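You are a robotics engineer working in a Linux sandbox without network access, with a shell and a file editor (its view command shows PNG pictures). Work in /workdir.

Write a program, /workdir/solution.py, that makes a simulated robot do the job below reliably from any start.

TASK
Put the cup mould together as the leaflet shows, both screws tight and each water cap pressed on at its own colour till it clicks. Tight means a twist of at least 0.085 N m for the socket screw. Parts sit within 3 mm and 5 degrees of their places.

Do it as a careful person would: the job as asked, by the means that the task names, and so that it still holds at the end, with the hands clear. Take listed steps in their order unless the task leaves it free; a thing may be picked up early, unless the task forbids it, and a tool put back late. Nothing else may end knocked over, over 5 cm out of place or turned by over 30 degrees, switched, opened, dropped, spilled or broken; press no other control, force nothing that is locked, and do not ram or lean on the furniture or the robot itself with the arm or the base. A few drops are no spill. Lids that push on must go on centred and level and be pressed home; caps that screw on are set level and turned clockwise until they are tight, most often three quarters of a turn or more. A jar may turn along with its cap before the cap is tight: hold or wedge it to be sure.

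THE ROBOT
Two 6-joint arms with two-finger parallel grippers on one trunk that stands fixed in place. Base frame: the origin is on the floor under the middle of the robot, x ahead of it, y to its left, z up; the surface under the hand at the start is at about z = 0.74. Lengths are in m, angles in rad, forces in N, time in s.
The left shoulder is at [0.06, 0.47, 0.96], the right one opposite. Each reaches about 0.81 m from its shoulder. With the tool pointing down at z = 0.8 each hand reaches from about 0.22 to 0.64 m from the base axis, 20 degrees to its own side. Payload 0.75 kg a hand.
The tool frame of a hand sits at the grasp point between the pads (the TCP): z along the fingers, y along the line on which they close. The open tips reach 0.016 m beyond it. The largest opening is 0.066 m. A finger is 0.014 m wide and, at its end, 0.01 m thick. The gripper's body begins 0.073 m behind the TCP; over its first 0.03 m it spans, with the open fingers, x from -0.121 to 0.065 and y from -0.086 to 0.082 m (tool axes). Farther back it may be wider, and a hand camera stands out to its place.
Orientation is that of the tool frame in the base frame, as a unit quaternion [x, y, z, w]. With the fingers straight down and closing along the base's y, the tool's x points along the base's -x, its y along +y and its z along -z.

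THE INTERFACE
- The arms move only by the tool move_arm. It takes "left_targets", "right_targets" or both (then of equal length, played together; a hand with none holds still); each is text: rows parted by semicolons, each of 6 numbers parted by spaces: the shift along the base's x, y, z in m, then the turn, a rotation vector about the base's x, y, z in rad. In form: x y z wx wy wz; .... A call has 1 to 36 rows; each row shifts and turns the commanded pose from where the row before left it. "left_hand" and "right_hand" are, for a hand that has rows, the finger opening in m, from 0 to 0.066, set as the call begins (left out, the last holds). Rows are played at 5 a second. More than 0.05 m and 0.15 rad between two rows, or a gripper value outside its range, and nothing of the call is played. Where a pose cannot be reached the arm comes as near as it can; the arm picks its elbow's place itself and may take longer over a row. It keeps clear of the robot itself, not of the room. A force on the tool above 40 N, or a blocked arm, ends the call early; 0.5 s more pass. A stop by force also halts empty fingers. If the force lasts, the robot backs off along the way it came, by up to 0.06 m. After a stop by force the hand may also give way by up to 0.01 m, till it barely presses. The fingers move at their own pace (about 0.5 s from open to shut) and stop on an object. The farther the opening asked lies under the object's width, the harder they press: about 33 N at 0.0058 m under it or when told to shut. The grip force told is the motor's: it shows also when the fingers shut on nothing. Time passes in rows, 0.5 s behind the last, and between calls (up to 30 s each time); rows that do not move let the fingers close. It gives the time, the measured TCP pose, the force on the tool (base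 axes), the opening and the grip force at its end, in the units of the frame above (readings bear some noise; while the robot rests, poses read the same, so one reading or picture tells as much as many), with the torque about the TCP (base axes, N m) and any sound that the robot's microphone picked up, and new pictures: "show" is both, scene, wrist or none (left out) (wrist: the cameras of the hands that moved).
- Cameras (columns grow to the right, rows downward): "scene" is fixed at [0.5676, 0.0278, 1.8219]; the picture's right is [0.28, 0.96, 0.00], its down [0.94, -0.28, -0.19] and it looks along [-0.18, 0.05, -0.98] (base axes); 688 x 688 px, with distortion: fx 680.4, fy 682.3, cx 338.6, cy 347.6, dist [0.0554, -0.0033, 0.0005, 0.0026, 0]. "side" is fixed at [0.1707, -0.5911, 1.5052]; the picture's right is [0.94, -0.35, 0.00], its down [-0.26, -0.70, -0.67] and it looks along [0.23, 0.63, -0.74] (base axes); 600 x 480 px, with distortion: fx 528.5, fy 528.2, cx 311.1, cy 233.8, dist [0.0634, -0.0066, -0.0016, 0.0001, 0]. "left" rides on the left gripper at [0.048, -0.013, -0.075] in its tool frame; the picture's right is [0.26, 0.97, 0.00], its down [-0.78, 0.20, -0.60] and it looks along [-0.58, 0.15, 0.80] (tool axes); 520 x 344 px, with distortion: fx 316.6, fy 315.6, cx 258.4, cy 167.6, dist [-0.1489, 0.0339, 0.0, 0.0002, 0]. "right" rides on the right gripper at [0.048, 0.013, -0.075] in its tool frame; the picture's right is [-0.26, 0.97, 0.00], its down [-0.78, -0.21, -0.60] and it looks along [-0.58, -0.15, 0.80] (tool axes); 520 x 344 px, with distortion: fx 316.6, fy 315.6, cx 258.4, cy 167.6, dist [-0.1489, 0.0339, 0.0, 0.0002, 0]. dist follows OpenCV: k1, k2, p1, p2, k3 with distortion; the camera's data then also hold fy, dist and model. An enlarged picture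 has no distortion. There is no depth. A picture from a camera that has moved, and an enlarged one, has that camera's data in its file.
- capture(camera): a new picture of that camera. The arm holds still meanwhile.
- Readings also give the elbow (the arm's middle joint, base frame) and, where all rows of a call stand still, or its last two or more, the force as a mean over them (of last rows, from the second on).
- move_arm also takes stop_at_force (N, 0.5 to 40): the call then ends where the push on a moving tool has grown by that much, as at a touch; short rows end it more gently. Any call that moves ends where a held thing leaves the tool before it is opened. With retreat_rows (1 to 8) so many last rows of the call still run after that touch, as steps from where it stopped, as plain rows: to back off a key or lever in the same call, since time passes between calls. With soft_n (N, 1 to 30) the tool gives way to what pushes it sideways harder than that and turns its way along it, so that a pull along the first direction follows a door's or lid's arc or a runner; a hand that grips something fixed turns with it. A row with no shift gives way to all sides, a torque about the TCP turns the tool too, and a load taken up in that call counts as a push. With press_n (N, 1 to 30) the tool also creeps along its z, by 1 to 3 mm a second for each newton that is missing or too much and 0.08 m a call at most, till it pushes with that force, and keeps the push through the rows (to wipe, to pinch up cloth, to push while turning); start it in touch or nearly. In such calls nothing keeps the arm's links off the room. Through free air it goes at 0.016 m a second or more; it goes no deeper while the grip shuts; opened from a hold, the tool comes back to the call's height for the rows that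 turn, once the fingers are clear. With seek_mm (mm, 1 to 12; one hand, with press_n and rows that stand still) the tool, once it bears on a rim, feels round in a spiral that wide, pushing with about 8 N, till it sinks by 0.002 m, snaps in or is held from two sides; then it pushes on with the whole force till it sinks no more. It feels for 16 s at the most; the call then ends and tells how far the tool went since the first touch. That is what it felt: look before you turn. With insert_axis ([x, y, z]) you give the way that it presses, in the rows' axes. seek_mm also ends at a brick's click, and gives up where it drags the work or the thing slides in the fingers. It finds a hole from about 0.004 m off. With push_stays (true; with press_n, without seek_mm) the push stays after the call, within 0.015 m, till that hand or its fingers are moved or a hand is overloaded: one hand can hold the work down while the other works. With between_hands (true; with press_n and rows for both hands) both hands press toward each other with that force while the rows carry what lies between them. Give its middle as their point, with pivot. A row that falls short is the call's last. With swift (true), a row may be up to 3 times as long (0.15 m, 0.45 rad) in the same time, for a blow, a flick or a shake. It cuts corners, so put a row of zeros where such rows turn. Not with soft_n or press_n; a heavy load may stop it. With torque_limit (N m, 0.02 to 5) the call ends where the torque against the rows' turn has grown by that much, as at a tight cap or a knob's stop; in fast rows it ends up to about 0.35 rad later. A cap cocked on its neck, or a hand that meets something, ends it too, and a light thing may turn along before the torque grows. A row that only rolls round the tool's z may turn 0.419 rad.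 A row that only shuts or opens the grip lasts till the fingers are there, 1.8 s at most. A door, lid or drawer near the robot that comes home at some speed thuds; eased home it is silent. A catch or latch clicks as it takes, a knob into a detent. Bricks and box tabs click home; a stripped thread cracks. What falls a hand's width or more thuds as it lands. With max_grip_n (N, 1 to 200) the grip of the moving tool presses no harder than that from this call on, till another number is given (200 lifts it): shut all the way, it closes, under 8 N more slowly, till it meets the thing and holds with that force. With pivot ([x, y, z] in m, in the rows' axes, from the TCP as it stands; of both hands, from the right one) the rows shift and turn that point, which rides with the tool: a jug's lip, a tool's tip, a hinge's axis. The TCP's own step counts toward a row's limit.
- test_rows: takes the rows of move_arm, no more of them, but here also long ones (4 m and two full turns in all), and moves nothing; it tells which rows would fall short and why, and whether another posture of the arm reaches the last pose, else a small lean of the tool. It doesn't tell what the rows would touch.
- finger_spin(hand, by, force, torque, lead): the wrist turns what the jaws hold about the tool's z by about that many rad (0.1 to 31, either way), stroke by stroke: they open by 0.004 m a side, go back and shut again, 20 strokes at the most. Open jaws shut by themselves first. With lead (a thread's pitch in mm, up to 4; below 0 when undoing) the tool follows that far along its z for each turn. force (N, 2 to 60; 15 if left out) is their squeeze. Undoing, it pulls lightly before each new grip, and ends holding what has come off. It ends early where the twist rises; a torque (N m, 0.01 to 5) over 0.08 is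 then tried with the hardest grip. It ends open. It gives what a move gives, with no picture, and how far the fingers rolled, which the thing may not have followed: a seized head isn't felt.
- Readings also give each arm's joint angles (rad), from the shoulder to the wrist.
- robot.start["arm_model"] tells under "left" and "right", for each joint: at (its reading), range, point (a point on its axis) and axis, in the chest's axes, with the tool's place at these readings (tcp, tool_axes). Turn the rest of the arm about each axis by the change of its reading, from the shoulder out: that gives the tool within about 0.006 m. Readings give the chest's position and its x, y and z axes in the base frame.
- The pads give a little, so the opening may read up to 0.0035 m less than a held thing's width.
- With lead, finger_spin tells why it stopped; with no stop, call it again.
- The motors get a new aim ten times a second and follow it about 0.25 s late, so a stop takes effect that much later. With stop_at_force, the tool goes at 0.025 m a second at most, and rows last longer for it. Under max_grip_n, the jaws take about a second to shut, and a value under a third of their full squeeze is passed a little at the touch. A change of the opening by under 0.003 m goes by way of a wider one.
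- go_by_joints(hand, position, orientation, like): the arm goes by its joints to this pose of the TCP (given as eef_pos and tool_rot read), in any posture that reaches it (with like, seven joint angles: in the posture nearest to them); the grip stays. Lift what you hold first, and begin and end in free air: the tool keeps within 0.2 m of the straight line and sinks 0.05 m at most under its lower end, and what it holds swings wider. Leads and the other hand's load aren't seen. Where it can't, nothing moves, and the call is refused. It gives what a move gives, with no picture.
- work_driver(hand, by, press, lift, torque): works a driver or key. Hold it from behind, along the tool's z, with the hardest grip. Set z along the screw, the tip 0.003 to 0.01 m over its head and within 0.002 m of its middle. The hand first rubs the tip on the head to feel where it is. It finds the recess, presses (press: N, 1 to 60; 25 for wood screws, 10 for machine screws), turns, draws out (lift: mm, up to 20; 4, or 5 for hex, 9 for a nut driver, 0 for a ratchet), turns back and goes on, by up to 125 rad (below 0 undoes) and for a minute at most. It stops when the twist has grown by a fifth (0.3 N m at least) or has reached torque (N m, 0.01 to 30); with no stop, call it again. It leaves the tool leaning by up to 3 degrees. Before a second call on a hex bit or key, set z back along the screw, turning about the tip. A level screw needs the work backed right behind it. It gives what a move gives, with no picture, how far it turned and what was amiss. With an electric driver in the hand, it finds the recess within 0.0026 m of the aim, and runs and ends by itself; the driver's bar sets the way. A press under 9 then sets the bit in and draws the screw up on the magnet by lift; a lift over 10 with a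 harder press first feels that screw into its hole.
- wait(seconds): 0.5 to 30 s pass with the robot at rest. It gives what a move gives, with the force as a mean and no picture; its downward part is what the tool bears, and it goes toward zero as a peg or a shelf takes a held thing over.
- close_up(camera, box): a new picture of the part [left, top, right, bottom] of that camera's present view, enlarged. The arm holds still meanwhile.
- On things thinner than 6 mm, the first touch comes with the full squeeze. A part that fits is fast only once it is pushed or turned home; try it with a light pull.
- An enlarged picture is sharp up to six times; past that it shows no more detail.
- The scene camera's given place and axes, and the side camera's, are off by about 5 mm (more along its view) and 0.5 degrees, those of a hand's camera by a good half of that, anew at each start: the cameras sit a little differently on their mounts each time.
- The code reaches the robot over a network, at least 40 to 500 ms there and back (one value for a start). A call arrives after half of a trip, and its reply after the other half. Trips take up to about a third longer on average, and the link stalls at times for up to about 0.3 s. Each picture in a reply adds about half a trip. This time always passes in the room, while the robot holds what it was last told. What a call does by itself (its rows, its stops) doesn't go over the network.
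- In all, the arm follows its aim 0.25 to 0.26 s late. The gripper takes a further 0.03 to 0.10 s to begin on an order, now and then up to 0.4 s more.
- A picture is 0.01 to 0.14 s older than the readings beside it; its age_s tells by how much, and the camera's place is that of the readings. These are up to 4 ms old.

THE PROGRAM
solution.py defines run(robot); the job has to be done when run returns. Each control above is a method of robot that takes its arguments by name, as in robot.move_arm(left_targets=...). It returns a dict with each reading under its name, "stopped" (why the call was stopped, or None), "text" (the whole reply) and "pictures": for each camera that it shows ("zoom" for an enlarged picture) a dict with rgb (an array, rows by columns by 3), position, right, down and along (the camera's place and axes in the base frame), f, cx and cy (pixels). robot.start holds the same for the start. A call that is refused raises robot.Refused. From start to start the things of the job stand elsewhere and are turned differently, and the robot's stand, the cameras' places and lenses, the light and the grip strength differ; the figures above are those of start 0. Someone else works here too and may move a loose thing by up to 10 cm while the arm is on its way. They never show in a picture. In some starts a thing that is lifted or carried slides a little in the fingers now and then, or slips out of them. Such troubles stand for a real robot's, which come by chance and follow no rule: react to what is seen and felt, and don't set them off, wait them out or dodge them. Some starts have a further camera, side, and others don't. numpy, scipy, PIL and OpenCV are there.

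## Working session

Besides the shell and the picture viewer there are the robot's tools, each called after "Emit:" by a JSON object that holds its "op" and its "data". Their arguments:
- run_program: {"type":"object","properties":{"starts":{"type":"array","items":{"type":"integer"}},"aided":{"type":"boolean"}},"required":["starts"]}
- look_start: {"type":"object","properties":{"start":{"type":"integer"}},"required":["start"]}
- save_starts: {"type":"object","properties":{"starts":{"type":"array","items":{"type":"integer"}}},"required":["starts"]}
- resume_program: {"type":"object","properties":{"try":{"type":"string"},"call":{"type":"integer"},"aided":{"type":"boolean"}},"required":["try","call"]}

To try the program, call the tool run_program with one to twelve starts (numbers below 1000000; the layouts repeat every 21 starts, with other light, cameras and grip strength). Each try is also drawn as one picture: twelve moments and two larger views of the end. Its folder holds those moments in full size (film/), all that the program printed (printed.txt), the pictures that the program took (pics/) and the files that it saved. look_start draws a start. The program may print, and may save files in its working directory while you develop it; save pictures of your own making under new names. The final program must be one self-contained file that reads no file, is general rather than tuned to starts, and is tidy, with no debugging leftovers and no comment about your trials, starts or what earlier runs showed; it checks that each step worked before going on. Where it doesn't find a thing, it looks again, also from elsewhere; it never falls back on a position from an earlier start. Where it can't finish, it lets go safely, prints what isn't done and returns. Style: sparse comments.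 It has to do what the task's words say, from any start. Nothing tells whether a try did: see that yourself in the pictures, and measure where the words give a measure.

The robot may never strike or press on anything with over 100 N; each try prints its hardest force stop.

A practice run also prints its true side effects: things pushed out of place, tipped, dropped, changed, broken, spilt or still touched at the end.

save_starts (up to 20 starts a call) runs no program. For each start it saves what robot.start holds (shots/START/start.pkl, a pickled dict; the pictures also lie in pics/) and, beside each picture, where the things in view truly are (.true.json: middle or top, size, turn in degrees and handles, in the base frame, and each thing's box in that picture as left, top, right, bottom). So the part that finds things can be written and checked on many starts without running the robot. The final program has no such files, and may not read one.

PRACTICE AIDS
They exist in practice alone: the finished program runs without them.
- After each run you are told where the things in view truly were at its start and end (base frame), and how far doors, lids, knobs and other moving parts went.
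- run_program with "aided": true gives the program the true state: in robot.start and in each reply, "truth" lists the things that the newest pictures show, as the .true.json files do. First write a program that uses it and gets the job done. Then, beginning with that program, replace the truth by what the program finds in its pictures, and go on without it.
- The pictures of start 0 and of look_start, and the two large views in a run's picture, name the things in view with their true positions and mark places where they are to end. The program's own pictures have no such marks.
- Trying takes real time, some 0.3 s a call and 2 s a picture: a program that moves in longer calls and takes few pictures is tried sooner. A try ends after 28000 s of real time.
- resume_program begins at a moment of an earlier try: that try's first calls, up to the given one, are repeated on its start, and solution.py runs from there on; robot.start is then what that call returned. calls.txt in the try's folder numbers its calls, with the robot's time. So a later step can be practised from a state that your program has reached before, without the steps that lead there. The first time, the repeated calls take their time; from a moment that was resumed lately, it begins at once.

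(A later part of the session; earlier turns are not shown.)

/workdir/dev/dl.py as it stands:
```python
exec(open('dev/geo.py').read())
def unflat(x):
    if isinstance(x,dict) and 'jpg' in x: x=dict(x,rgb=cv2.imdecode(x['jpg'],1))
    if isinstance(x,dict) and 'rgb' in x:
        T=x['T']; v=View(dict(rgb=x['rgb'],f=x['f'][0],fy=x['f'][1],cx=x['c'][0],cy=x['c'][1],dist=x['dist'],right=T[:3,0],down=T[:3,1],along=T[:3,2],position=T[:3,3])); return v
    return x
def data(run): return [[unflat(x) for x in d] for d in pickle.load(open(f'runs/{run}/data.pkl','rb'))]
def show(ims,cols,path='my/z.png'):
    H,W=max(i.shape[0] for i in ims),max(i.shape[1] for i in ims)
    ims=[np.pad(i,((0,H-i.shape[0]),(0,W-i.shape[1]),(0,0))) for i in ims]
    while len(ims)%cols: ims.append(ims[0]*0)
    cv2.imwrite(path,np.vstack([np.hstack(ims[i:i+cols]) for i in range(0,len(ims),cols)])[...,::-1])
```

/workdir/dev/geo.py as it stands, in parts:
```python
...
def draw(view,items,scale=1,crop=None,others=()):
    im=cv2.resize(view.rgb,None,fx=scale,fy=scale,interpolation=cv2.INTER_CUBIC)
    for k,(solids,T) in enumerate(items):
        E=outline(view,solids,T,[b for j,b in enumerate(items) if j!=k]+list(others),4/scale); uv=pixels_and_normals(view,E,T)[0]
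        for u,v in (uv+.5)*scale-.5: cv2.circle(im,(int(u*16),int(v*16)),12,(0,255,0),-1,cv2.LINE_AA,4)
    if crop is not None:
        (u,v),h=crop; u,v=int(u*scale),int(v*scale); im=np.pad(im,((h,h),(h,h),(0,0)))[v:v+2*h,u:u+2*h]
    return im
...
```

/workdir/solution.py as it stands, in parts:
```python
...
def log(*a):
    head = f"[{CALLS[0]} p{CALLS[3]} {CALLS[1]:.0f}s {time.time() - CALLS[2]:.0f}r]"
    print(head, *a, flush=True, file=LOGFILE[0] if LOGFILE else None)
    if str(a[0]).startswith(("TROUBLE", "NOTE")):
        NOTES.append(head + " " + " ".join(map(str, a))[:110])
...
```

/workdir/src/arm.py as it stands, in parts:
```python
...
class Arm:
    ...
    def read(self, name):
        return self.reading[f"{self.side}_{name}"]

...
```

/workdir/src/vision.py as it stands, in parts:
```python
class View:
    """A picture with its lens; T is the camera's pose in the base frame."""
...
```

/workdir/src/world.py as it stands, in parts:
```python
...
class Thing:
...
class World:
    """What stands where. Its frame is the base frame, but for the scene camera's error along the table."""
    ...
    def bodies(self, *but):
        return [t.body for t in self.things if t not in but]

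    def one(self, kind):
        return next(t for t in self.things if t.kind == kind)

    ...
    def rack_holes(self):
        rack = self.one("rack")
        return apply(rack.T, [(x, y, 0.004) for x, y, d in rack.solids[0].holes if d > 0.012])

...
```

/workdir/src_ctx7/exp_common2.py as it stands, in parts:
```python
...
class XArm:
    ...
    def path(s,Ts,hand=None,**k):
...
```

```bash
cd /workdir; awk '{print $1,$4,$9,$14,$15,$16}' my/mem.txt | sed -n '1~12p'; dev/L 020_start10 | awk '/NOTE seated/{c++} c>=2' | cut -c1-260 | head -120
```

```text
17:26:26 359 0.86 15924 13124 5016
17:30:27 1240 4.40 283100 261700 195724
17:34:28 1060 1.31 222172 186528 165420
17:38:29 927 1.39 186876 163212 152704
17:42:29 929 0.66 189596 165392 160756
17:46:29 945 0.88 189612 165456 161696
17:50:30 950 1.00 189772 165520 161960
17:54:31 851 1.82 190060 176436 161416
17:58:31 562 1.07 148376 145924 17020
18:02:32 463 0.10 162532 16808 15924
18:06:32 475 0.04 167264 16820 15924
18:10:32 463 0.04 167572 16832 15924
18:14:32 452 0.00 167640 16840 15924
18:18:33 444 0.14 168688 16840 15924
18:22:33 496 0.07 216540 16952 15924
[768 p187 1602s 1376r] NOTE seated 1502.0
[769 p187 1607s 1380r] key right 12.000000000000002 Stance(cost=np.float64(0.686672417527332), turn=array([[-1., -0., 0., 0.],
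 [ 0., -1., 0., 0.],
 [ 0., 0., 1., 0.],
 [ 0., 0., 0., 1.]]), opening=0.03, back=0.055, way=(np.float64(0.05099999986042669), 0.0)) None
[771 p188 1614s 1383r] locate 215 0.97 [ 0.5 1.3 0.2 -2.5 1.2 1.1] 3.6
[771 p188 1614s 1383r] seen key 0.77 [-0.4 -1. -0. ]
[773 p189 1616s 1385r] locate 206 0.95 [-0.1 0.6 -0.7 -0.6 1.9 -2. ] 3.6
[773 p189 1616s 1385r] seen key 0.77 [ 0.1 0.8 -0. ]
[775 p189 1620s 1386r] at grasp 1 [ 0.7 0.8 0.5 -0.1 -2.1 0.4]
[776 p189 1622s 1387r] gripped 0.0149 32.5 [ 1.1 0.8 0.5 0.1 -3.8 -1. ]
[777 p189 1626s 1388r] lifted 0.0149 [-7.6, -2.0, -3.0]
[778 p190 1626s 1389r] in hand 0.97 [-0.45 -0.09 0.05] [-0.01 0.17 0.02]
[778 p190 1626s 1389r] stroke [102. 81. 40. -7.]
[780 p191 1630s 1392r] in hand 0.97 [-0.05 -0.15 -0.08] [-0.01 -0.01 0.05]
[780 p191 1630s 1392r] locate 127 0.86 [-0.3 0.7 0.5 0.5 0.1 -0.6] 2.7
[780 p191 1630s 1392r] top 0.67 [-0.28 0.52]
[781 p191 1632s 1394r] posts 65 [array([-0.04, 0.28, 0.1 ]), array([-0.26, -0.06, 0.1 ])]
[783 p192 1641s 1400r] locate 659 0.82 [-1.8 -0.2 0. 1.9 -3. 5.1] 3.2
[784 p193 1641s 1401r] target 0.79 [ 1.05 -0.01 0.48]
[784 p193 1641s 1401r] load 0.9 [-1.73 -0.74 0.63 0.3 7.35 -3.14]
[784 p193 1641s 1401r] load 0.96 [ 0.63 -0.13 0.62 -2.57 -2.64 4.69]
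[784 p193 1641s 1401r] barred [-0.52 0.39 0.92 -1.05 0.9 ] [-1.51 0.6 0.92 1.74 0.9 ] 1.0 0.26 -0.014 0.012
[784 p193 1641s 1401r] barred [-0.52 0.39 0.92 -1.05 0.9 ] [-1.51 0.6 0.92 1.74 0.9 ] 1.0 0.33 -0.014 0.012
[784 p193 1641s 1401r] barred [-0.52 0.39 0.92 -1.05 0.9 ] [-1.51 0.6 0.92 1.74 0.9 ] 0.88 0.17 -0.012 0.012
[784 p193 1641s 1401r] barred [-0.52 0.39 0.92 -1.05 0.9 ] [-1.51 0.6 0.92 1.74 0.9 ] 0.86 0.07 0.034 0.012
[784 p193 1641s 1401r] barred [-0.52 0.39 0.92 -1.05 0.9 ] [-1.51 0.6 0.92 1.74 0.9 ] 1.0 0.68 0.005 0.012
[787 p194 1654s 1408r] locate 363 0.89 [-0.4 1.4 0.4 1.2 -2.2 1. ] 3.3
[788 p195 1654s 1409r] target 0.68 [ 0.13 -0.65 -0.03]
[788 p195 1654s 1409r] load 0.57 [ 0.11 0.01 0.35 6.5 1.33 -2.73]
[788 p195 1654s 1409r] load 0.93 [ 0.41 0.42 1.43 -0.9 -1.6 -3.49]
[788 p195 1654s 1409r] hovering [-0.25 -0.01 15.41 0.19 -0.19 -0.59]
[796 p195 1668s 1419r] ready [ 0.18 -0.71 -0.12 0.01 0.65 0.26] [0.75 0.09]
[797 p195 1669s 1420r] dipped [ 1.26 -1.53 -0.85 -0.12 0.47 0.17] [3.4, 4.2, 13.3]
[798 p196 1669s 1421r] locate 353 0.88 [ 0.2 1.3 -0.6 2.9 -0.7 -0. ] 2.7
[799 p197 1669s 1422r] target 0.68 [ 0.32 -0.85 0.34]
[799 p197 1669s 1422r] load 0.96 [ -0.72 -1.31 -2.52 -14.55 2.16 0.61]
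[799 p197 1669s 1422r] load 0.98 [-0.11 0.4 -0.05 0.66 -1.37 -1.42]
[799 p197 1669s 1422r] barred [-1.51 0.6 0.93 1.74 0.89] [-0.52 0.4 0.92 -1.05 0.9 ] 1.0 0.27 -0.014 0.012
[799 p197 1669s 1422r] barred [-1.51 0.6 0.93 1.74 0.89] [-0.52 0.4 0.92 -1.05 0.9 ] 1.0 0.33 -0.014 0.012
[799 p197 1669s 1422r] barred [-1.51 0.6 0.93 1.74 0.89] [-0.52 0.4 0.92 -1.05 0.9 ] 0.91 0.17 -0.012 0.012
[799 p197 1669s 1423r] barred [-1.51 0.6 0.93 1.74 0.89] [-0.52 0.4 0.92 -1.05 0.9 ] 0.86 0.05 0.033 0.012
[802 p198 1681s 1435r] locate 652 0.8 [-1.1 -0.6 0.9 1.1 -4. 3. ] 3.2
[803 p199 1681s 1436r] target 0.79 [0.79 0.03 0.26]
[803 p199 1681s 1436r] load 0.89 [-1.09 -0.25 -0.67 -2.98 10.87 -0.51]
[803 p199 1681s 1436r] load 0.96 [ 0.37 0.11 -0.15 -1.22 1.49 5.38]
[803 p199 1681s 1436r] pecked [-0.01 -0.17 -4.24 0.47 1.61 0.41]
[803 p199 1681s 1436r] NOTE pecks key screw 1
[804 p199 1686s 1441r] TRUTH [0.444, -0.062, 0.818] [0.806, 0.83] -125.0
[804 p199 1686s 1441r] TRUTH [0.476, -0.177, 0.818] [0.806, 0.83] 147.0
[804 p199 1686s 1441r] turned [ 0.33 0.28 -4.55 -0.47 0.1 2.59] [2.3, 0.6, 10.2] [-0.1, 0.51, 0.44] 0.015
[806 p199 1689s 1445r] TRUTH [0.475, -0.179, 0.823] [0.811, 0.836] 147.0
[807 p199 1691s 1449r] TEXT stopped in row 8 (right hand): the arm was blocked; the commanded pose is now the measured one
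[807 p199 1691s 1449r] TRUTH [0.475, -0.183, 0.822] [0.81, 0.835] 147.0
[807 p199 1691s 1449r] TROUBLE the right arm was stopped: stopped in row 8 (right hand): the arm was blocked; the commanded pose is now the measured one
[810 p199 1695s 1456r] TEXT stopped in row 5 (right hand): the held thing left the tool; the commanded pose is now the measured one
[810 p199 1695s 1456r] TRUTH [0.444, -0.063, 0.818] [0.806, 0.83] -126.0
[810 p199 1695s 1456r] TRUTH [0.476, -0.177, 0.818] [0.806, 0.83] 148.0
[810 p199 1695s 1456r] TROUBLE the right arm was stopped: stopped in row 5 (right hand): the held thing left the tool; the commanded pose is now the measured one
[813 p199 1704s 1461r] barred [ 0.64 0.45 0.98 -0.02 0.21] [-0.92 0.26 0.98 0. 0. ] 1.0 1.21 -0.006 0.012
[813 p199 1704s 1461r] barred [ 0.64 0.45 0.98 -0.02 0.21] [-0.92 0.26 0.98 0. 0. ] 1.0 1.29 0.004 0.012
[813 p199 1704s 1462r] barred [ 0.64 0.45 0.98 -0.02 0.21] [-0.92 0.26 0.98 0. 0. ] 1.0 1.19 -0.006 0.012
[825 p209 1713s 1477r] key 0.29 [45.4 48.8] -164.0
[825 p209 1713s 1477r] holder 0.76 [240. 135.] -90.0
[829 p210 1730s 1486r] locate 599 0.77 [ 0.4 0.6 -0.2 -4.8 -2.1 1.1] 2.9
[829 p210 1730s 1486r] top 0.95 [-0.85 0.09]
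[830 p211 1730s 1487r] NOTE twisted [53.1 28.2 28.2] 0.82
[830 p211 1730s 1489r] key right 12.000000000000002 Stance(cost=np.float64(0.06601169645938244), turn=array([[-1., -0., 0., 0.],
 [ 0., -1., 0., 0.],
 [ 0., 0., 1., 0.],
 [ 0., 0., 0., 1.]]), opening=0.03, back=0.055, way=(np.float64(0.09600000023741517), 0.0)) None
[834 p212 1750s 1496r] locate 229 0.7 [ 0.7 -0.2 -0.2 0.2 -2.5 2.1] 3.6
[834 p212 1750s 1496r] seen key 0.16 [-5.4 -0.5 -0. ]
[834 p212 1750s 1496r] TROUBLE the key is not where it was
[847 p222 1760s 1508r] key 0.23 [44.4 51.5] 17.0
[847 p222 1760s 1509r] holder 0.76 [240. 135.] 90.0
[847 p222 1760s 1511r] key right 12.000000000000002 Stance(cost=np.float64(0.05760903145341038), turn=array([[ 1., -0., 0., 0.],
 [ 0., 1., 0., 0.],
 [ 0., 0., 1., 0.],
 [ 0., 0., 0., 1.]]), opening=0.03, back=0.055, way=(np.float64(0.09600000027216116), 0.0)) None
[849 p223 1772s 1516r] locate 214 0.67 [ 0.7 -0.7 -0.9 0.1 -1.2 1.8] 3.6
[849 p223 1772s 1516r] seen key 0.16 [-6.9 -1.4 -0. ]
[849 p223 1772s 1516r] TROUBLE the key is not where it was
[862 p233 1784s 1528r] key 0.17 [45.5 48.8] 16.0
[862 p233 1784s 1528r] holder 0.76 [240. 135.] -90.0
[862 p233 1784s 1529r] key right 12.000000000000002 Stance(cost=np.float64(0.06444994824992034), turn=array([[ 1., -0., 0., 0.],
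 [ 0., 1., 0., 0.],
 [ 0., 0., 1., 0.],
 [ 0., 0., 0., 1.]]), opening=0.03, back=0.055, way=(np.float64(0.0960000002586503), 0.0)) None
[864 p234 1795s 1534r] locate 237 0.71 [ 0.7 -1.1 -0.9 0.5 -0.4 3.4] 3.6
[864 p234 1795s 1534r] seen key 0.2 [-6.2 -2.2 -0. ]
[864 p234 1795s 1534r] TROUBLE the key is not where it was
[877 p244 1806s 1545r] key 0.07 [45.4 51. ] -160.0
[877 p244 1806s 1545r] holder 0.76 [240. 135.] 90.0
[877 p244 1806s 1547r] key right 12.000000000000002 Stance(cost=np.float64(0.04299763142390831), turn=array([[-1., -0., 0., 0.],
 [ 0., -1., 0., 0.],
 [ 0., 0., 1., 0.],
 [ 0., 0., 0., 1.]]), opening=0.03, back=0.055, way=(np.float64(0.09600000011234966), 0.0)) None
[879 p245 1818s 1551r] locate 220 0.65 [ 1.4 -0.1 0.6 1.5 -1.4 2.8] 3.6
[879 p245 1818s 1551r] seen key 0.09 [ 0. -0.1 0. ]
[879 p245 1818s 1551r] TROUBLE the key is not where it was
[892 p255 1828s 1563r] key 0.04 [44.3 51.8] 17.0
[892 p255 1828s 1563r] holder 0.76 [240. 135.] 90.0
[892 p255 1828s 1565r] key right 12.000000000000002 Stance(cost=np.float64(0.05590812950634211), turn=array([[ 1., -0., 0., 0.],
 [ 0., 1., 0., 0.],
 [ 0., 0., 1., 0.],
 [ 0., 0., 0., 1.]]), opening=0.03, back=0.055, way=(np.float64(0.09600000025853372), 0.0)) None
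[894 p256 1840s 1569r] locate 209 0.68 [ 0.7 -0.3 -0.6 -0.3 -2. 2.7] 3.6
[894 p256 1840s 1569r] seen key 0.11 [-0.1 0.3 -0. ]
[894 p256 1840s 1569r] TROUBLE the key is not where it was
[907 p266 1851s 1581r] key 0.04 [240.4 134.1] -90.0
[907 p266 1851s 1581r] holder 0.75 [240.1 135.1] -90.0
[907 p266 1851s 1584r] key right 12.000000000000002 Stance(cost=np.float64(0.6981411317212806), turn=array([[-1., -0., 0., 0.],
 [ 0., -1., 0., 0.],
 [ 0., 0., 1., 0.],
 [ 0., 0., 0., 1.]]), opening=0.03, back=0.055, way=(np.float64(0.05099999951763812), 0.0)) None
[909 p267 1861s 1588r] locate 232 0.79 [ 0.7 1.3 -0.4 -1.4 4.4 1.7] 3.6
[909 p267 1861s 1588r] seen key 0.2 [-1.3 -2.6 -0. ]
[909 p267 1861s 1588r] TROUBLE the key is not where it was
[922 p277 1870s 1600r] key -0.02 [240.4 134.1] 90.0
```

```bash
cd /workdir && dev/L 020_start0 | awk '/NOTE seated/{c++} c>=2' | grep -v barred | cut -c1-200 | head -120
```

```text
[1382 p345 2839s 3071r] NOTE seated 1498.0
[1383 p345 2843s 3074r] key right 42.0 Stance(cost=np.float64(0.9190205381001858), turn=array([[-1., -0., 0., 0.],
 [ 0., -1., 0., 0.],
 [ 0., 0., 1., 0.],
 [ 0., 0., 0., 1.]]), opening=0.03, back=0.055, way=(np.float64(0.050999999955845254), 0.0)) None
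[1387 p346 2861s 3082r] locate 380 0.85 [-1.6 0.8 1.9 -3.3 -5.2 -2.1] 3.6
[1387 p346 2861s 3082r] seen key 0.74 [ 0.8 -3.4 -0. ]
[1389 p347 2864s 3084r] locate 325 0.82 [-0.5 -0.7 -0.4 1.9 2.3 -1.7] 3.6
[1389 p347 2864s 3084r] seen key 0.74 [ 0.5 2.1 -0. ]
[1394 p347 2872s 3089r] at grasp 4 [ 0.7 -0.4 0. 1.6 -4.4 -1.8]
[1395 p347 2873s 3089r] gripped 0.0148 32.9 [ 0. -0.5 -0.6 1.3 -1.7 -1.1]
[1396 p347 2878s 3092r] lifted 0.0148 [3.8, 0.0, -3.8]
[1397 p348 2878s 3092r] in hand 0.94 [ 0.59 -0.02 -1.17] [-0.01 0.11 0.03]
[1397 p348 2878s 3092r] stroke [102. 79. 38. -7.]
[1399 p349 2882s 3095r] in hand 0.97 [ 0.77 -0.02 -1.16] [ 0. 0.04 -0.01]
[1399 p349 2882s 3095r] locate 92 0.9 [ 2.2 1.5 -2. 1.1 -0.9 1.1] 2.7
[1399 p349 2882s 3095r] top 0.91 [-1.3 -0.7]
[1400 p349 2884s 3098r] posts 67 [array([0.07, 0.21, 0.12]), array([-0.28, 0.03, 0.1 ])]
[1402 p350 2893s 3104r] locate 408 0.85 [-0.9 -1.6 -1. -0.6 3. 1.1] 3.1
[1403 p351 2893s 3105r] target 0.77 [ 0.79 0.11 -0.65]
[1403 p351 2893s 3105r] load 0.94 [ -2.41 0.97 -0.15 3.69 6.22 -12.06]
[1403 p351 2893s 3105r] load 0.96 [ 0.1 -0.72 1.12 1.1 2.36 5.59]
[1406 p352 2904s 3112r] locate 464 0.87 [ 1.1 -2. 0.8 3.4 -0.7 4.8] 3.3
[1407 p353 2904s 3113r] target 0.72 [ 0.22 2.41 -0.09]
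[1407 p353 2904s 3113r] load 0.76 [-1.13 -3.37 -1.74 -2.03 0.87 -0.14]
[1407 p353 2904s 3113r] load 0.98 [-0.58 0.23 -1.77 -5.67 2.13 25.05]
[1407 p353 2904s 3113r] hovering [-4.2 4.03 6.51 0.64 0.48 0.99]
[1415 p353 2918s 3122r] ready [-0.99 -0.14 3.87 -0.25 0.02 0.14] [-0.71 -1.5 ]
[1416 p353 2919s 3123r] dipped [ 0.18 -0.05 0.18 -0.4 0.13 0.25] [1.3, 1.2, 2.2]
[1417 p354 2919s 3124r] locate 454 0.86 [ 0.5 -2.3 0.4 0.1 -0.6 3.4] 2.6
[1418 p355 2919s 3124r] target 0.75 [0.32 2.95 0.03]
[1418 p355 2919s 3124r] load 0.98 [ 0.94 -0.14 2.62 9.5 3.42 -0.51]
[1418 p355 2919s 3124r] load 0.86 [ 0.21 0.34 0.5 -4.28 2.67 16.97]
[1421 p356 2930s 3132r] locate 382 0.87 [-0.8 -1. -1.1 0.7 2.3 1.8] 3.1
[1422 p357 2930s 3133r] target 0.62 [ 0.74 0.06 -0.53]
[1422 p357 2930s 3133r] load 0.56 [-0.86 0.16 0.14 -0.69 -2.74 -9.22]
[1422 p357 2930s 3133r] load 0.94 [ 0.78 0.81 -1.86 -0.11 -3.33 1.04]
[1422 p357 2930s 3133r] pecked [ 1.53 -0.88 1.58 -0.35 -0.11 0.73]
[1430 p357 2944s 3142r] ready [-0.26 -0.86 6.05 -0.05 0.09 -0.68] [-0.23 -1.2 ]
[1431 p357 2946s 3143r] dipped [-0.76 -0.52 -1.88 0.32 0.52 -0.75] [-2.0, -1.4, 0.2]
[1432 p358 2946s 3143r] locate 381 0.87 [ 0.5 -0. -1. 0.5 0. 1.5] 2.5
[1433 p359 2946s 3144r] target 0.66 [ 0.03 -0.03 0.04]
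[1433 p359 2946s 3144r] load 0.97 [ 1.3 -1.82 2.38 -2.72 -3.58 -23.1 ]
[1433 p359 2946s 3144r] load 0.88 [ 0.48 0.02 -0.3 -1.25 -3.72 -1.49]
[1436 p360 2956s 3157r] locate 455 0.81 [ 0.6 -1.6 0.1 4.1 -0.6 4.1] 3.3
[1437 p361 2956s 3158r] target 0.74 [0.32 2.3 0.22]
[1437 p361 2956s 3158r] load 0.92 [-0.02 0.15 -0.11 3.84 -1.22 -0.16]
[1437 p361 2956s 3158r] load 0.91 [ 0.17 0.68 0.27 -2.28 2. 16.74]
[1437 p361 2956s 3158r] pecked [-1.35 -2.6 0.36 -0.07 0.58 -1.22]
[1447 p361 2972s 3168r] ready [ 2.69 -2.5 3.42 -1.23 -0.4 1.34] [2.37 1.73]
[1448 p361 2973s 3169r] dipped [ 2.08 -1.8 0.88 -1.08 -0.17 1.49] [-3.9, -2.7, 3.2]
[1449 p362 2973s 3170r] locate 457 0.8 [ 0.4 -2.5 0. 0.3 -0.2 3. ] 2.6
[1450 p363 2973s 3172r] target 0.63 [0.43 3.23 0.27]
[1450 p363 2973s 3172r] load 0.98 [-0.4 -0.46 -0.99 4.07 0.17 0.01]
[1450 p363 2973s 3172r] load 0.85 [ 0.07 0.56 0.06 -1.97 2.47 13.06]
[1453 p364 2984s 3185r] locate 377 0.86 [-1.3 -1.5 -0.4 0.4 1.2 0.1] 3.1
[1454 p365 2984s 3186r] target 0.59 [ 1. 0.1 -0.76]
[1454 p365 2984s 3186r] load 0.97 [ -1.57 0.08 0.64 -0.72 4.76 -20.28]
[1454 p365 2984s 3186r] load 0.92 [ 0.5 0.26 -0.73 -0.63 1.89 -3.86]
[1454 p365 2984s 3186r] pecked [ 2.24 -0.35 -0.14 -0.55 -0.12 0.86]
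[1464 p365 2998s 3193r] ready [-0.46 0.82 0.66 -0.09 0.38 0.32] [-1. -0.38]
[1465 p365 3000s 3194r] dipped [-0. 0.35 -1.28 -0.2 0.37 0.47] [-0.5, -1.1, 1.2]
[1466 p366 3000s 3195r] locate 381 0.86 [ 0.1 -0.6 -0.7 0.9 -0.6 0.6] 2.5
[1467 p367 3000s 3196r] target 0.73 [ 0.4 0.03 -0.29]
[1467 p367 3000s 3196r] load 0.93 [ 0.08 -0.73 1.21 -4.98 -6.05 -8.18]
[1467 p367 3000s 3196r] load 0.96 [ 0.4 -0.03 -0.18 0.25 2.9 -1.92]
[1470 p368 3011s 3206r] locate 455 0.83 [ 0.8 -1.5 0.1 4.6 -0.7 3.9] 3.3
[1471 p369 3011s 3207r] target 0.66 [0.34 2.23 0.28]
[1471 p369 3011s 3207r] load 0.93 [ 0.02 0.1 -2.73 5.95 -2.02 1.76]
[1471 p369 3011s 3207r] load 0.87 [ 0.11 0.4 0.18 -3.88 2.44 15.2 ]
[1471 p369 3011s 3207r] pecked [-0.14 -0.3 -2.8 -0.38 0.49 0.86]
[1471 p369 3011s 3207r] NOTE pecks key screw 4
[1472 p369 3015s 3212r] TRUTH [0.444, 0.088, 0.818] [0.806, 0.83] -122.0
[1472 p369 3015s 3212r] TRUTH [0.475, -0.027, 0.818] [0.806, 0.83] 171.0
[1472 p369 3015s 3212r] turned [-1.49 1.5 -4.33 -1.19 0.27 1.74] [-3.2, -5.6, 0.8] [0.31, 0.03, 0.54] 0.0146
[1474 p369 3018s 3216r] TRUTH [0.442, 0.088, 0.819] [0.807, 0.831] -122.0
[1474 p369 3018s 3216r] TRUTH [0.474, -0.027, 0.823] [0.81, 0.835] 172.0
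[1475 p369 3021s 3219r] TEXT stopped in row 9 (right hand): the held thing left the tool; the commanded pose is now the measured one
[1475 p369 3021s 3219r] TRUTH [0.443, 0.088, 0.818] [0.806, 0.83] -121.0
[1475 p369 3021s 3219r] TRUTH [0.477, -0.026, 0.818] [0.806, 0.83] 173.0
[1475 p369 3021s 3219r] TROUBLE the right arm was stopped: stopped in row 9 (right hand): the held thing left the tool; the commanded pose is now the measured one
[1488 p376 3043s 3234r] key 0.5 [ 43.6 -13.1] -132.0
[1488 p376 3043s 3234r] holder 0.8 [240. 135.] 91.0
[1492 p377 3059s 3241r] locate 406 0.77 [-1.7 -2. -0.5 3.4 -6.5 4.6] 2.9
[1492 p377 3059s 3241r] top 0.92 [-1.23 -0.36]
[1493 p378 3059s 3242r] NOTE twisted [41.9 37.3 37.3] 0.49
[1493 p378 3059s 3244r] key left 36.0 Stance(cost=np.float64(3.6662124033871), turn=array([[ 0.9703, -0.2419, 0. , 0. ],
 [ 0.2419, 0.9703, 0. , 0. ],
 [ 0. , 0. , 1. , 0. ],
 [ 0. , 0. , 0. , 1. ]]), opening=0.03, back=0.055, way=(np.float64(0.09600000002662745), 0.0)) None
[1495 p379 3068s 3249r] locate 343 0.52 [-2.6 -0.6 1.5 2.1 -2.9 4.6] 3.6
[1495 p379 3068s 3249r] seen key 0.03 [-0.1 0.9 -0. ]
[1495 p379 3068s 3249r] TROUBLE the key is not where it was
[1505 p386 3079s 3260r] key 0.63 [55.5 36.8] -129.0
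[1505 p386 3079s 3260r] holder 0.8 [240. 135.] 91.0
[1505 p386 3079s 3262r] key right 42.0 Stance(cost=np.float64(1.5460514093358964), turn=array([[-0.9925, 0.1219, 0. , 0. ],
 [-0.1219, -0.9925, 0. , 0. ],
 [ 0. , 0. , 1. , 0. ],
 [ 0. , 0. , 0. , 1. ]]), opening=0.03, back=0.055, way=(np.float64(0.09599999998204145), 0.0)) None
[1508 p387 3092s 3266r] locate 429 0.72 [-1.5 -1.9 -1. 1.3 -4.8 1.5] 3.6
[1508 p387 3092s 3266r] seen key 0.39 [1.3 2.1 0. ]
[1510 p388 3095s 3269r] locate 421 0.68 [-1. -0.3 -0. -0.2 -7. -4.6] 3.5
[1510 p388 3095s 3269r] seen key 0.39 [-1.9 -1.4 -0. ]
[1513 p388 3102s 3274r] TEXT heard: thud
[1515 p388 3105s 3276r] at grasp 4 [ 0.6 -0.4 -0.5 4.1 2.8 4.6]
[1516 p388 3106s 3276r] gripped 0.0001 25.9 [ 0.6 -0.3 -0.4 4.5 2.2 5.8]
[1516 p388 3106s 3276r] TROUBLE the fingers missed the key
[1526 p395 3119s 3288r] key 0.64 [ 2. 182.2] 146.0
[1526 p395 3119s 3288r] holder 0.8 [240. 135.] 91.0
[1526 p395 3119s 3290r] key left 48.00000000000001 Stance(cost=np.float64(0.6570435346811957), turn=array([[-1., -0., 0., 0.],
 [ 0., -1., 0., 0.],
 [ 0., 0., 1., 0.],
 [ 0., 0., 0., 1.]]), opening=0.03, back=0.055, way=(np.float64(0.0319999974151155), 0.0)) None
[1528 p396 3131s 3295r] locate 58 0.23 [ 0.7 0.7 0.5 -0.1 -0.3 0.6] 3.6
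[1528 p396 3131s 3295r] seen key 0.19 [-1.8 0.1 -0. ]
[1528 p396 3131s 3295r] TROUBLE the key is not where it was
[1538 p403 3143s 3307r] key 0.58 [ 1.9 182.1] -34.0
[1538 p403 3143s 3307r] holder 0.8 [240. 135.] 91.0
[1538 p403 3143s 3309r] key left 48.00000000000001 Stance(cost=np.float64(0.6504761055771585), turn=array([[ 1., -0., 0., 0.],
 [ 0., 1., 0., 0.],
```

```bash
cd /workdir && dev/L 020_start6 | awk '/NOTE seated/{c++} c>=1' | grep -v barred | cut -c1-200 | grep -n "" | sed -n '1,400p' | awk -F: '$1<5 || /TEXT|TROUBLE|NOTE|TRUTH|turned|pecked|dipped|ready|stroke|heading|hovering/' | head -150
```

```text
1:[748 p185 1600s 1295r] NOTE seated 1498.0
2:[749 p185 1605s 1297r] run in left 14.999999999999998 [ 15. -105.] [0.0007 0. 0.0358]
3:[751 p186 1610s 1299r] locate 386 0.7 [-0.1 1.5 0.3 -1.5 -0.6 7. ] 2.7
4:[751 p186 1610s 1299r] top 0.97 [-0.26 -0.09]
5:[753 p186 1614s 1301r] TRUTH [0.476, 0.023, 0.822] [0.81, 0.834] 179.0
7:[754 p186 1619s 1307r] TRUTH [0.443, 0.136, 0.818] [0.806, 0.83] -3.0
8:[754 p186 1619s 1307r] TRUTH [0.477, 0.022, 0.822] [0.81, 0.834] 58.0
9:[754 p186 1619s 1307r] turned 120.0 0.0085 [-10.5, 9.5, 0.1] [-0.16, -0.12, 0.06] [ 1.3 -1.6 2.4 1.5 5.2 0. ]
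13:[764 p187 1640s 1321r] TRUTH [0.443, 0.136, 0.818] [0.806, 0.83] -4.0
14:[764 p187 1640s 1321r] TRUTH [0.476, 0.022, 0.821] [0.809, 0.833] -64.0
15:[764 p187 1640s 1321r] turned 240.0 0.0088 [-2.2, 2.6, 0.3] [0.05, -0.02, -0.02] [-0.1 -0.3 -1. 7.7 12.2 0. ]
19:[774 p188 1661s 1338r] TRUTH [0.476, 0.022, 0.821] [0.809, 0.833] 175.0
20:[774 p188 1661s 1338r] turned 360.0 0.0088 [-8.6, 8.9, 0.5] [-0.06, -0.14, 0.06] [ 0.6 -0.5 1.5 1.2 -3.5 -0. ]
24:[783 p189 1678s 1346r] turned 360.0 0.0 [-6.0, 8.7, -0.6] [-0.11, -0.09, -0.02] [ 1.4 -3.4 14.4 -5.2 -8.9 9.7]
28:[791 p190 1692s 1357r] TRUTH [0.476, 0.022, 0.821] [0.809, 0.833] 54.0
29:[791 p190 1692s 1357r] turned 479.0 0.0086 [-12.9, 10.6, 2.8] [-0.02, -0.14, 0.08] [ 0.4 -0.5 1.8 -0.9 5.2 -0. ]
32:[800 p191 1707s 1365r] TRUTH [0.476, 0.022, 0.821] [0.809, 0.833] 49.0
34:[801 p191 1712s 1372r] TRUTH [0.476, 0.022, 0.82] [0.808, 0.832] -72.0
35:[801 p191 1712s 1372r] turned 599.0 0.0076 [-8.3, 8.5, 0.0] [-0.05, -0.16, 0.08] [ 0.5 -0.9 3.8 2.8 4. 0. ]
38:[810 p192 1729s 1381r] TRUTH [0.476, 0.022, 0.82] [0.808, 0.832] -73.0
40:[811 p192 1734s 1387r] TRUTH [0.476, 0.022, 0.82] [0.808, 0.832] 168.0
41:[811 p192 1734s 1387r] turned 718.0 0.0084 [-1.7, 3.3, 2.5] [0.03, -0.04, 0.05] [ 0.3 0.3 0.1 2.8 -0.7 -0. ]
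44:[820 p193 1750s 1399r] TRUTH [0.475, 0.024, 0.821] [0.809, 0.833] 166.0
46:[821 p193 1755s 1410r] TRUTH [0.476, 0.023, 0.82] [0.808, 0.832] 48.0
47:[821 p193 1755s 1410r] turned 838.0 0.0088 [-8.7, 7.9, -0.1] [-0.12, -0.14, 0.06] [ 0.9 1.6 -2.3 7.6 8.7 0. ]
50:[830 p194 1771s 1418r] TRUTH [0.477, 0.022, 0.82] [0.808, 0.832] 47.0
52:[831 p194 1776s 1426r] TRUTH [0.476, 0.023, 0.819] [0.807, 0.831] -74.0
53:[831 p194 1776s 1426r] turned 957.0 0.0078 [-7.7, 6.5, 1.0] [-0.15, -0.09, 0.03] [ 0.1 -1.4 2.2 -5.6 7.5 -0. ]
57:[837 p195 1791s 1438r] TRUTH [0.476, 0.023, 0.819] [0.807, 0.831] 167.0
58:[837 p195 1791s 1438r] turned 1077.0 0.0087 [0.7, -1.7, 4.5] [0.18, 0.12, -0.02] [ 0.4 -0.2 0.4 8.9 8.7 0. ]
61:[846 p196 1807s 1445r] TRUTH [0.476, 0.024, 0.819] [0.807, 0.831] 166.0
63:[847 p196 1812s 1452r] TRUTH [0.476, 0.024, 0.819] [0.807, 0.831] 46.0
64:[847 p196 1812s 1452r] turned 1196.0 0.008 [-11.5, 11.6, 2.4] [-0.08, -0.16, 0.07] [ 0.5 0.4 1.6 0. 6.6 -0. ]
68:[857 p197 1834s 1469r] TRUTH [0.476, 0.023, 0.818] [0.806, 0.83] -74.0
69:[857 p197 1834s 1469r] turned 1316.0 0.0076 [-7.3, 6.6, 0.2] [-0.13, -0.13, 0.04] [0.3 1. 1.4 3.5 7.9 0. ]
73:[866 p198 1850s 1478r] turned 1316.0 0.0 [-5.1, 6.2, -2.6] [-0.11, -0.1, -0.02] [ 2.1 -3.7 8. -1.6 -19.3 11.8]
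76:[872 p199 1858s 1482r] TRUTH [0.442, 0.138, 0.818] [0.806, 0.83] -3.0
78:[873 p199 1863s 1488r] TRUTH [0.442, 0.138, 0.818] [0.806, 0.83] -4.0
79:[873 p199 1863s 1488r] TRUTH [0.476, 0.023, 0.818] [0.806, 0.83] 170.0
80:[873 p199 1863s 1488r] turned 1435.0 0.0078 [-11.6, 10.8, 0.0] [-0.09, -0.13, 0.11] [ 0.5 0.3 0.1 2.3 10.3 -0. ]
84:[883 p200 1882s 1499r] TRUTH [0.476, 0.024, 0.818] [0.806, 0.83] 168.0
85:[883 p200 1882s 1499r] turned 1473.0 0.0083 [4.5, -5.6, -3.0] [-0.15, -0.21, -0.05] [ 0.1 -0.1 0.6 -3.5 -4.6 -0. ]
88:[887 p202 1887s 1503r] heading 48.7 0.72
90:[894 p202 1899s 1509r] TEXT stopped in row 6 (left hand): the held thing left the tool; the commanded pose is now the measured one
91:[894 p202 1899s 1509r] TROUBLE the left arm was stopped: stopped in row 6 (left hand): the held thing left the tool; the commanded pose is now the measured one
95:[899 p204 1908s 1515r] heading 48.1 0.71
97:[906 p204 1921s 1523r] TRUTH [0.476, 0.024, 0.818] [0.806, 0.83] 166.0
98:[906 p204 1921s 1523r] turned 1502.0 0.0087 [9.0, -11.5, -2.5] [0.13, 0.05, 0.08] [ 0.8 -0.4 1.1 -3.5 -2.2 -0. ]
101:[910 p206 1925s 1526r] heading 46.6 0.69
102:[910 p206 1925s 1526r] NOTE seated 1502.0
124:[936 p213 1985s 1559r] stroke [ 18. -4. -45. -92.]
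136:[948 p218 2021s 1583r] hovering [-0.41 -0.62 6.08 -0.43 -0.13 1.28]
137:[956 p218 2034s 1588r] ready [ 0.35 0.07 3.11 -0.22 -0.59 1.28] [-0.14 0.68]
138:[957 p218 2035s 1589r] dipped [-0.49 1.71 -4.07 0.38 -0.13 1.45] [-2.6, 4.0, 0.2]
147:[963 p222 2046s 1604r] pecked [ 0.29 0.14 -0.6 0.46 -0.37 1.49]
148:[972 p222 2059s 1611r] ready [ 1.59 -0.7 4.82 0.08 -0.14 0.36] [0.76 0.17]
149:[973 p222 2061s 1612r] dipped [ 0.01 0.32 -1.85 0.3 0.4 0.79] [0.1, 0.8, 1.2]
158:[979 p226 2071s 1627r] pecked [-0.15 0.3 -4.52 0.15 0.32 0.84]
159:[979 p226 2071s 1627r] NOTE pecks key screw 2
160:[980 p226 2076s 1632r] TRUTH [0.444, 0.138, 0.818] [0.806, 0.83] -31.0
161:[980 p226 2076s 1632r] turned [-0.35 -0.22 -6.02 -1.33 0.16 2.12] [-2.0, 0.8, 2.8] [0.03, -0.13, 0.4] 0.0154
162:[982 p226 2080s 1637r] TRUTH [0.443, 0.138, 0.821] [0.808, 0.833] -31.0
163:[982 p226 2080s 1637r] TRUTH [0.475, 0.023, 0.819] [0.807, 0.832] 165.0
164:[983 p226 2082s 1640r] TEXT stopped in row 7 (left hand): the held thing left the tool; the commanded pose is now the measured one
165:[983 p226 2082s 1640r] TRUTH [0.444, 0.138, 0.818] [0.806, 0.83] -30.0
166:[983 p226 2082s 1640r] TRUTH [0.478, 0.024, 0.818] [0.806, 0.83] 167.0
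167:[983 p226 2082s 1640r] TROUBLE the left arm was stopped: stopped in row 7 (left hand): the held thing left the tool; the commanded pose is now the measured one
172:[1003 p238 2116s 1665r] NOTE twisted [ 8.5 47.5 47.5] 0.47
179:[1005 p239 2124s 1670r] TROUBLE the key is not where it was
188:[1021 p250 2150s 1694r] TROUBLE the key is not where it was
189:[1024 p250 2162s 1702r] TEXT heard: thud, thud, thud
198:[1037 p261 2176s 1717r] TROUBLE the key is not where it was
207:[1053 p272 2204s 1739r] TROUBLE the key is not where it was
216:[1069 p283 2232s 1761r] TROUBLE the key is not where it was
225:[1085 p294 2260s 1784r] TROUBLE the key is not where it was
234:[1101 p305 2288s 1804r] TROUBLE the key is not where it was
235:[1101 p305 2288s 1804r] NOTE gave up: the key is not where it was
236:[1104 p305 2300s 1809r] NOTE end
```

```bash
cd /workdir && dev/L 020_start13 | grep -v barred | cut -c1-220 | awk '/\] pillar (left|right)/{c++} c>=2' | head -60; for s in 0 2 5 6 10; do echo == $s; grep -h "TROUBLE\|NOTE\|heard" runs/020_start$s/log.txt | grep -v "key is not" | cut -c1-170; done
```

```text
[216 p67 520s 416r] pillar left 22.0 [(np.float64(0.5), np.float64(-0.4), 0.026, 0.055, 0.032, 0.0), (np.float64(0.1), np.float64(1.05), 0.026, 0.055, 0.064, 0.0)] [0.64 0.19 0.744] [0.5034 0.2072 0.752 ] True
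[218 p68 524s 418r] locate 210 0.93 [ 0.4 -0.2 0. 0.2 -2.7 -1.4] 3.7
[218 p68 524s 418r] seen pillar 0.54 [-0.2 0.1 0. ]
[220 p69 527s 420r] locate 252 0.93 [ 0.2 -0.1 0.1 -1.4 -0.7 -2.3] 3.6
[220 p69 527s 420r] seen pillar 0.58 [ 0.6 -0.1 -0. ]
[226 p69 538s 424r] at grasp 5 [ 0.1 0.7 0.4 0.2 -2.9 0. ]
[227 p69 539s 425r] gripped 0.0106 24.0 [-0.7 -1.4 1.1 -5.1 -2.6 -0.9]
[228 p69 543s 426r] TEXT stopped in row 14 (left hand): the held thing left the tool; the commanded pose is now the measured one
[228 p69 543s 426r] TROUBLE the left arm was stopped: stopped in row 14 (left hand): the held thing left the tool; the commanded pose is now the measured one
[232 p70 550s 430r] locate 567 0.88 [ 0.2 0.1 -0.4 -2. -2.2 0.7] 3.7
[232 p70 550s 430r] looking for ['pillar']
[232 p70 550s 439r] missing ['pillar']
[234 p71 561s 444r] locate 560 0.91 [-0.2 0. -0.8 0.1 -1.4 -2. ] 3.5
[234 p71 561s 444r] looking for ['pillar']
[234 p71 561s 454r] missing ['pillar']
[236 p72 576s 459r] locate 801 0.9 [ 0.2 1.3 0.5 0.5 -0.5 0.6] 3.7
[236 p72 576s 460r] still there bush 0.67 1.0 [-0.3 -1.3]
[236 p72 576s 460r] still there screw 0.59 1.0 [-0.3 -1.4]
[236 p72 576s 460r] looking for ['pillar']
[236 p72 576s 470r] missing ['pillar']
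[238 p73 588s 474r] locate 815 0.89 [-0.3 0.6 -0.2 1. 0.5 -1.5] 3.5
[238 p73 588s 474r] still there bush 0.67 1.0 [-0.2 -0.5]
[238 p73 588s 474r] still there screw 0.59 1.0 [ 0.9 -1. ]
[238 p73 588s 474r] looking for ['pillar']
[238 p73 588s 483r] missing []
[238 p73 588s 484r] TROUBLE no way to reach the pillar
[239 p73 598s 487r] TROUBLE no way to reach the pillar
[241 p73 602s 489r] TROUBLE no way to reach the pillar
[242 p73 604s 490r] TROUBLE no way to reach the pillar
[243 p73 605s 491r] TROUBLE no way to reach the pillar
[244 p73 606s 492r] TROUBLE no way to reach the pillar
[245 p73 608s 493r] TROUBLE no way to reach the pillar
[246 p73 610s 494r] TROUBLE no way to reach the pillar
[247 p73 612s 495r] TROUBLE no way to reach the pillar
[247 p73 612s 495r] NOTE gave up: no way to reach the pillar
[250 p73 622s 499r] NOTE end
== 0
[211 p60 481s 403r] TROUBLE the pillar is not where it was
[816 p221 1634s 1815r] TROUBLE the screw does not go into its hole
[969 p261 1936s 2150r] NOTE pecks screw runner 7
[1056 p286 2109s 2327r] NOTE pecks screw runner 4
[1062 p287 2125s 2346r] TROUBLE the screw does not go home
[1100 p299 2201s 2399r] NOTE pecks screw runner 1
[1107 p300 2222s 2425r] TROUBLE the screw does not go home
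[1159 p316 2322s 2515r] NOTE pecks screw runner 2
[1285 p332 2606s 2824r] NOTE seated 1501.0
[1382 p345 2839s 3071r] NOTE seated 1498.0
[1471 p369 3011s 3207r] NOTE pecks key screw 4
[1475 p369 3021s 3219r] TROUBLE the right arm was stopped: stopped in row 9 (right hand): the held thing left the tool; the commanded pose is now the measured one
[1493 p378 3059s 3242r] NOTE twisted [41.9 37.3 37.3] 0.49
[1513 p388 3102s 3274r]       TEXT heard: thud
[1516 p388 3106s 3276r] TROUBLE the fingers missed the key
[1567 p420 3215s 3348r] NOTE end
== 2
[84 p31 225s 249r] NOTE slow fit core 6
[621 p162 1249s 952r] NOTE pecks screw runner 8
[628 p163 1269s 982r] TROUBLE the screw does not go home
[789 p203 1586s 1255r] NOTE pecks screw runner 8
[911 p232 1813s 1426r] NOTE pecks screw runner 5
[918 p233 1831s 1436r] TROUBLE the screw is not in its place
[928 p236 1885s 1493r] TROUBLE the screw is not where it was
[939 p240 1933s 1527r] TROUBLE the screw is not where it was
[949 p244 1980s 1560r] TROUBLE the screw is not where it was
[959 p248 2024s 1592r] TROUBLE the screw is not where it was
[967 p251 2055s 1612r] TROUBLE the screw is not where it was
[977 p255 2098s 1643r] TROUBLE the screw is not where it was
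[985 p258 2132s 1667r] TROUBLE the screw is not where it was
[995 p262 2174s 1698r] TROUBLE the screw is not where it was
[995 p262 2174s 1698r] NOTE gave up: the screw is not where it was
[998 p262 2187s 1702r] NOTE end
== 5
[323 p89 735s 555r] TROUBLE the left arm was stopped: stopped in row 14 (left hand): the held thing left the tool; the commanded pose is now the measured one
[413 p117 1093s 922r] TROUBLE the insert is not where it was
[473 p145 1617s 1545r] TROUBLE the insert is not where it was
[510 p165 1946s 1981r] TROUBLE no way to reach the insert
[512 p165 1956s 1984r] TROUBLE no way to reach the insert
[513 p165 1957s 1985r] TROUBLE no way to reach the insert
[514 p165 1959s 1985r] TROUBLE no way to reach the insert
[515 p165 1960s 1986r] TROUBLE no way to reach the insert
[516 p165 1961s 1987r] TROUBLE no way to reach the insert
[517 p165 1963s 1988r] TROUBLE no way to reach the insert
[517 p165 1963s 1988r] NOTE gave up: no way to reach the insert
[520 p165 1973s 1991r] NOTE end
== 6
[222 p65 516s 431r] NOTE slow fit pillar 3
[282 p78 621s 489r] TROUBLE the left arm was stopped: stopped in row 9 (left hand): the held thing left the tool; the commanded pose is now the measured one
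[513 p137 1083s 844r] NOTE pecks screw runner 2
[519 p138 1098s 866r] TROUBLE the screw does not go home
[565 p150 1199s 945r] NOTE pecks screw runner 1
[650 p171 1364s 1086r] NOTE pecks screw runner 3
[748 p185 1600s 1295r] NOTE seated 1498.0
[894 p202 1899s 1509r] TROUBLE the left arm was stopped: stopped in row 6 (left hand): the held thing left the tool; the commanded pose is now the measured one
[910 p206 1925s 1526r] NOTE seated 1502.0
[979 p226 2071s 1627r] NOTE pecks key screw 2
[983 p226 2082s 1640r] TROUBLE the left arm was stopped: stopped in row 7 (left hand): the held thing left the tool; the commanded pose is now the measured one
[1003 p238 2116s 1665r] NOTE twisted [ 8.5 47.5 47.5] 0.47
[1024 p250 2162s 1702r]       TEXT heard: thud, thud, thud
[1104 p305 2300s 1809r] NOTE end
== 10
[484 p135 1003s 774r] NOTE pecks screw runner 1
[569 p160 1152s 903r] NOTE pecks screw runner 4
[673 p174 1389s 1179r] NOTE seated 1497.0
[768 p187 1602s 1376r] NOTE seated 1502.0
[803 p199 1681s 1436r] NOTE pecks key screw 1
[807 p199 1691s 1449r] TROUBLE the right arm was stopped: stopped in row 8 (right hand): the arm was blocked; the commanded pose is now the measured one
[810 p199 1695s 1456r] TROUBLE the right arm was stopped: stopped in row 5 (right hand): the held thing left the tool; the commanded pose is now the measured one
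[830 p211 1730s 1487r] NOTE twisted [53.1 28.2 28.2] 0.82
[942 p289 1912s 1628r] NOTE strip test
[944 p290 1921s 1634r] NOTE end
```

```bash
cd /workdir && export OMP_NUM_THREADS=1 OPENBLAS_NUM_THREADS=1 && cat > dev/sn.py <<'E'
exec(open('dev/dl.py').read())
def picfiles(run): return sorted((f for f in glob.glob(f'runs/{run}/pics/*.png') if '/000_' not in f),key=lambda f:int(f.split('/')[-1].split('_')[0]))
def pic(run,p):
    f=picfiles(run)[p-1]; j=json.load(open(f[:-3]+'json')) if os.path.exists(f[:-3]+'json') else None
    return cv2.imread(f)[...,::-1].copy(),j
import os
def snaps(run): return {s['p']:s for s in pickle.load(open(f'runs/{run}/log.pkl','rb'))[1]}
def snapview(run,p,S=None):
    s=(S or snaps(run))[p]; rgb,j=pic(run,p)
    v=View(dict(j,rgb=rgb)); v.T=s['tool']@s['mount']; v.q=s['q']; return v,s
def snapworld(s):
    w=World(None); w.things=[]
    for k,T,pl in s['things']:
        t=Thing(k,T.copy()); t.placed=pl; w.things.append(t)
    w.corrections=s['corrections']; return w
E
cat > dev/m6.py <<'E'
exec(open('dev/sn.py').read())
run='020_start13'; S=snaps(run)
print(pic(run,70)[1])
ims=[]
for p in (69,70,71,72,73):
    v,s=snapview(run,p,S); w=snapworld(s)
    ims.append(draw(v,w.bodies(w.one('leaflet')),1.5))
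    print(p,[(t.T[:3,3].round(4)) for t in w.things if t.kind=='pillar'],w.rack_holes())
show(ims,3)
E
python3 dev/m6.py
```

```text
{'position': [0.3897, 0.2563, 0.984], 'right': [0.2203, 0.9728, -0.0714], 'down': [0.6115, -0.0807, 0.787], 'along': [0.7599, -0.2171, -0.6128], 'f': 316.6, 'cx': 258.4, 'cy': 167.6, 'fy': 315.6, 'dist': [-0.1489, 0.0339, 0.0, 0.0002, 0], 'model': 'radial', 'age_s': 0.042}
69 [array([0.503 , 0.0632, 0.752 ]), array([0.6398, 0.1901, 0.744 ])] [[0.6405 0.2349 0.744 ]
 [0.6404 0.1899 0.744 ]
 [0.6403 0.1449 0.744 ]]
70 [array([0.503 , 0.0632, 0.752 ])] [[0.6405 0.2349 0.744 ]
 [0.6404 0.1899 0.744 ]
 [0.6403 0.1449 0.744 ]]
71 [array([0.503 , 0.0632, 0.752 ])] [[0.6405 0.2349 0.744 ]
 [0.6404 0.1899 0.744 ]
 [0.6403 0.1449 0.744 ]]
72 [array([0.503 , 0.0632, 0.752 ])] [[0.6405 0.2349 0.744 ]
 [0.6404 0.1899 0.744 ]
 [0.6403 0.1449 0.744 ]]
73 [array([0.503 , 0.0632, 0.752 ])] [[0.6405 0.2349 0.744 ]
 [0.6404 0.1899 0.744 ]
 [0.6403 0.1449 0.744 ]]
```

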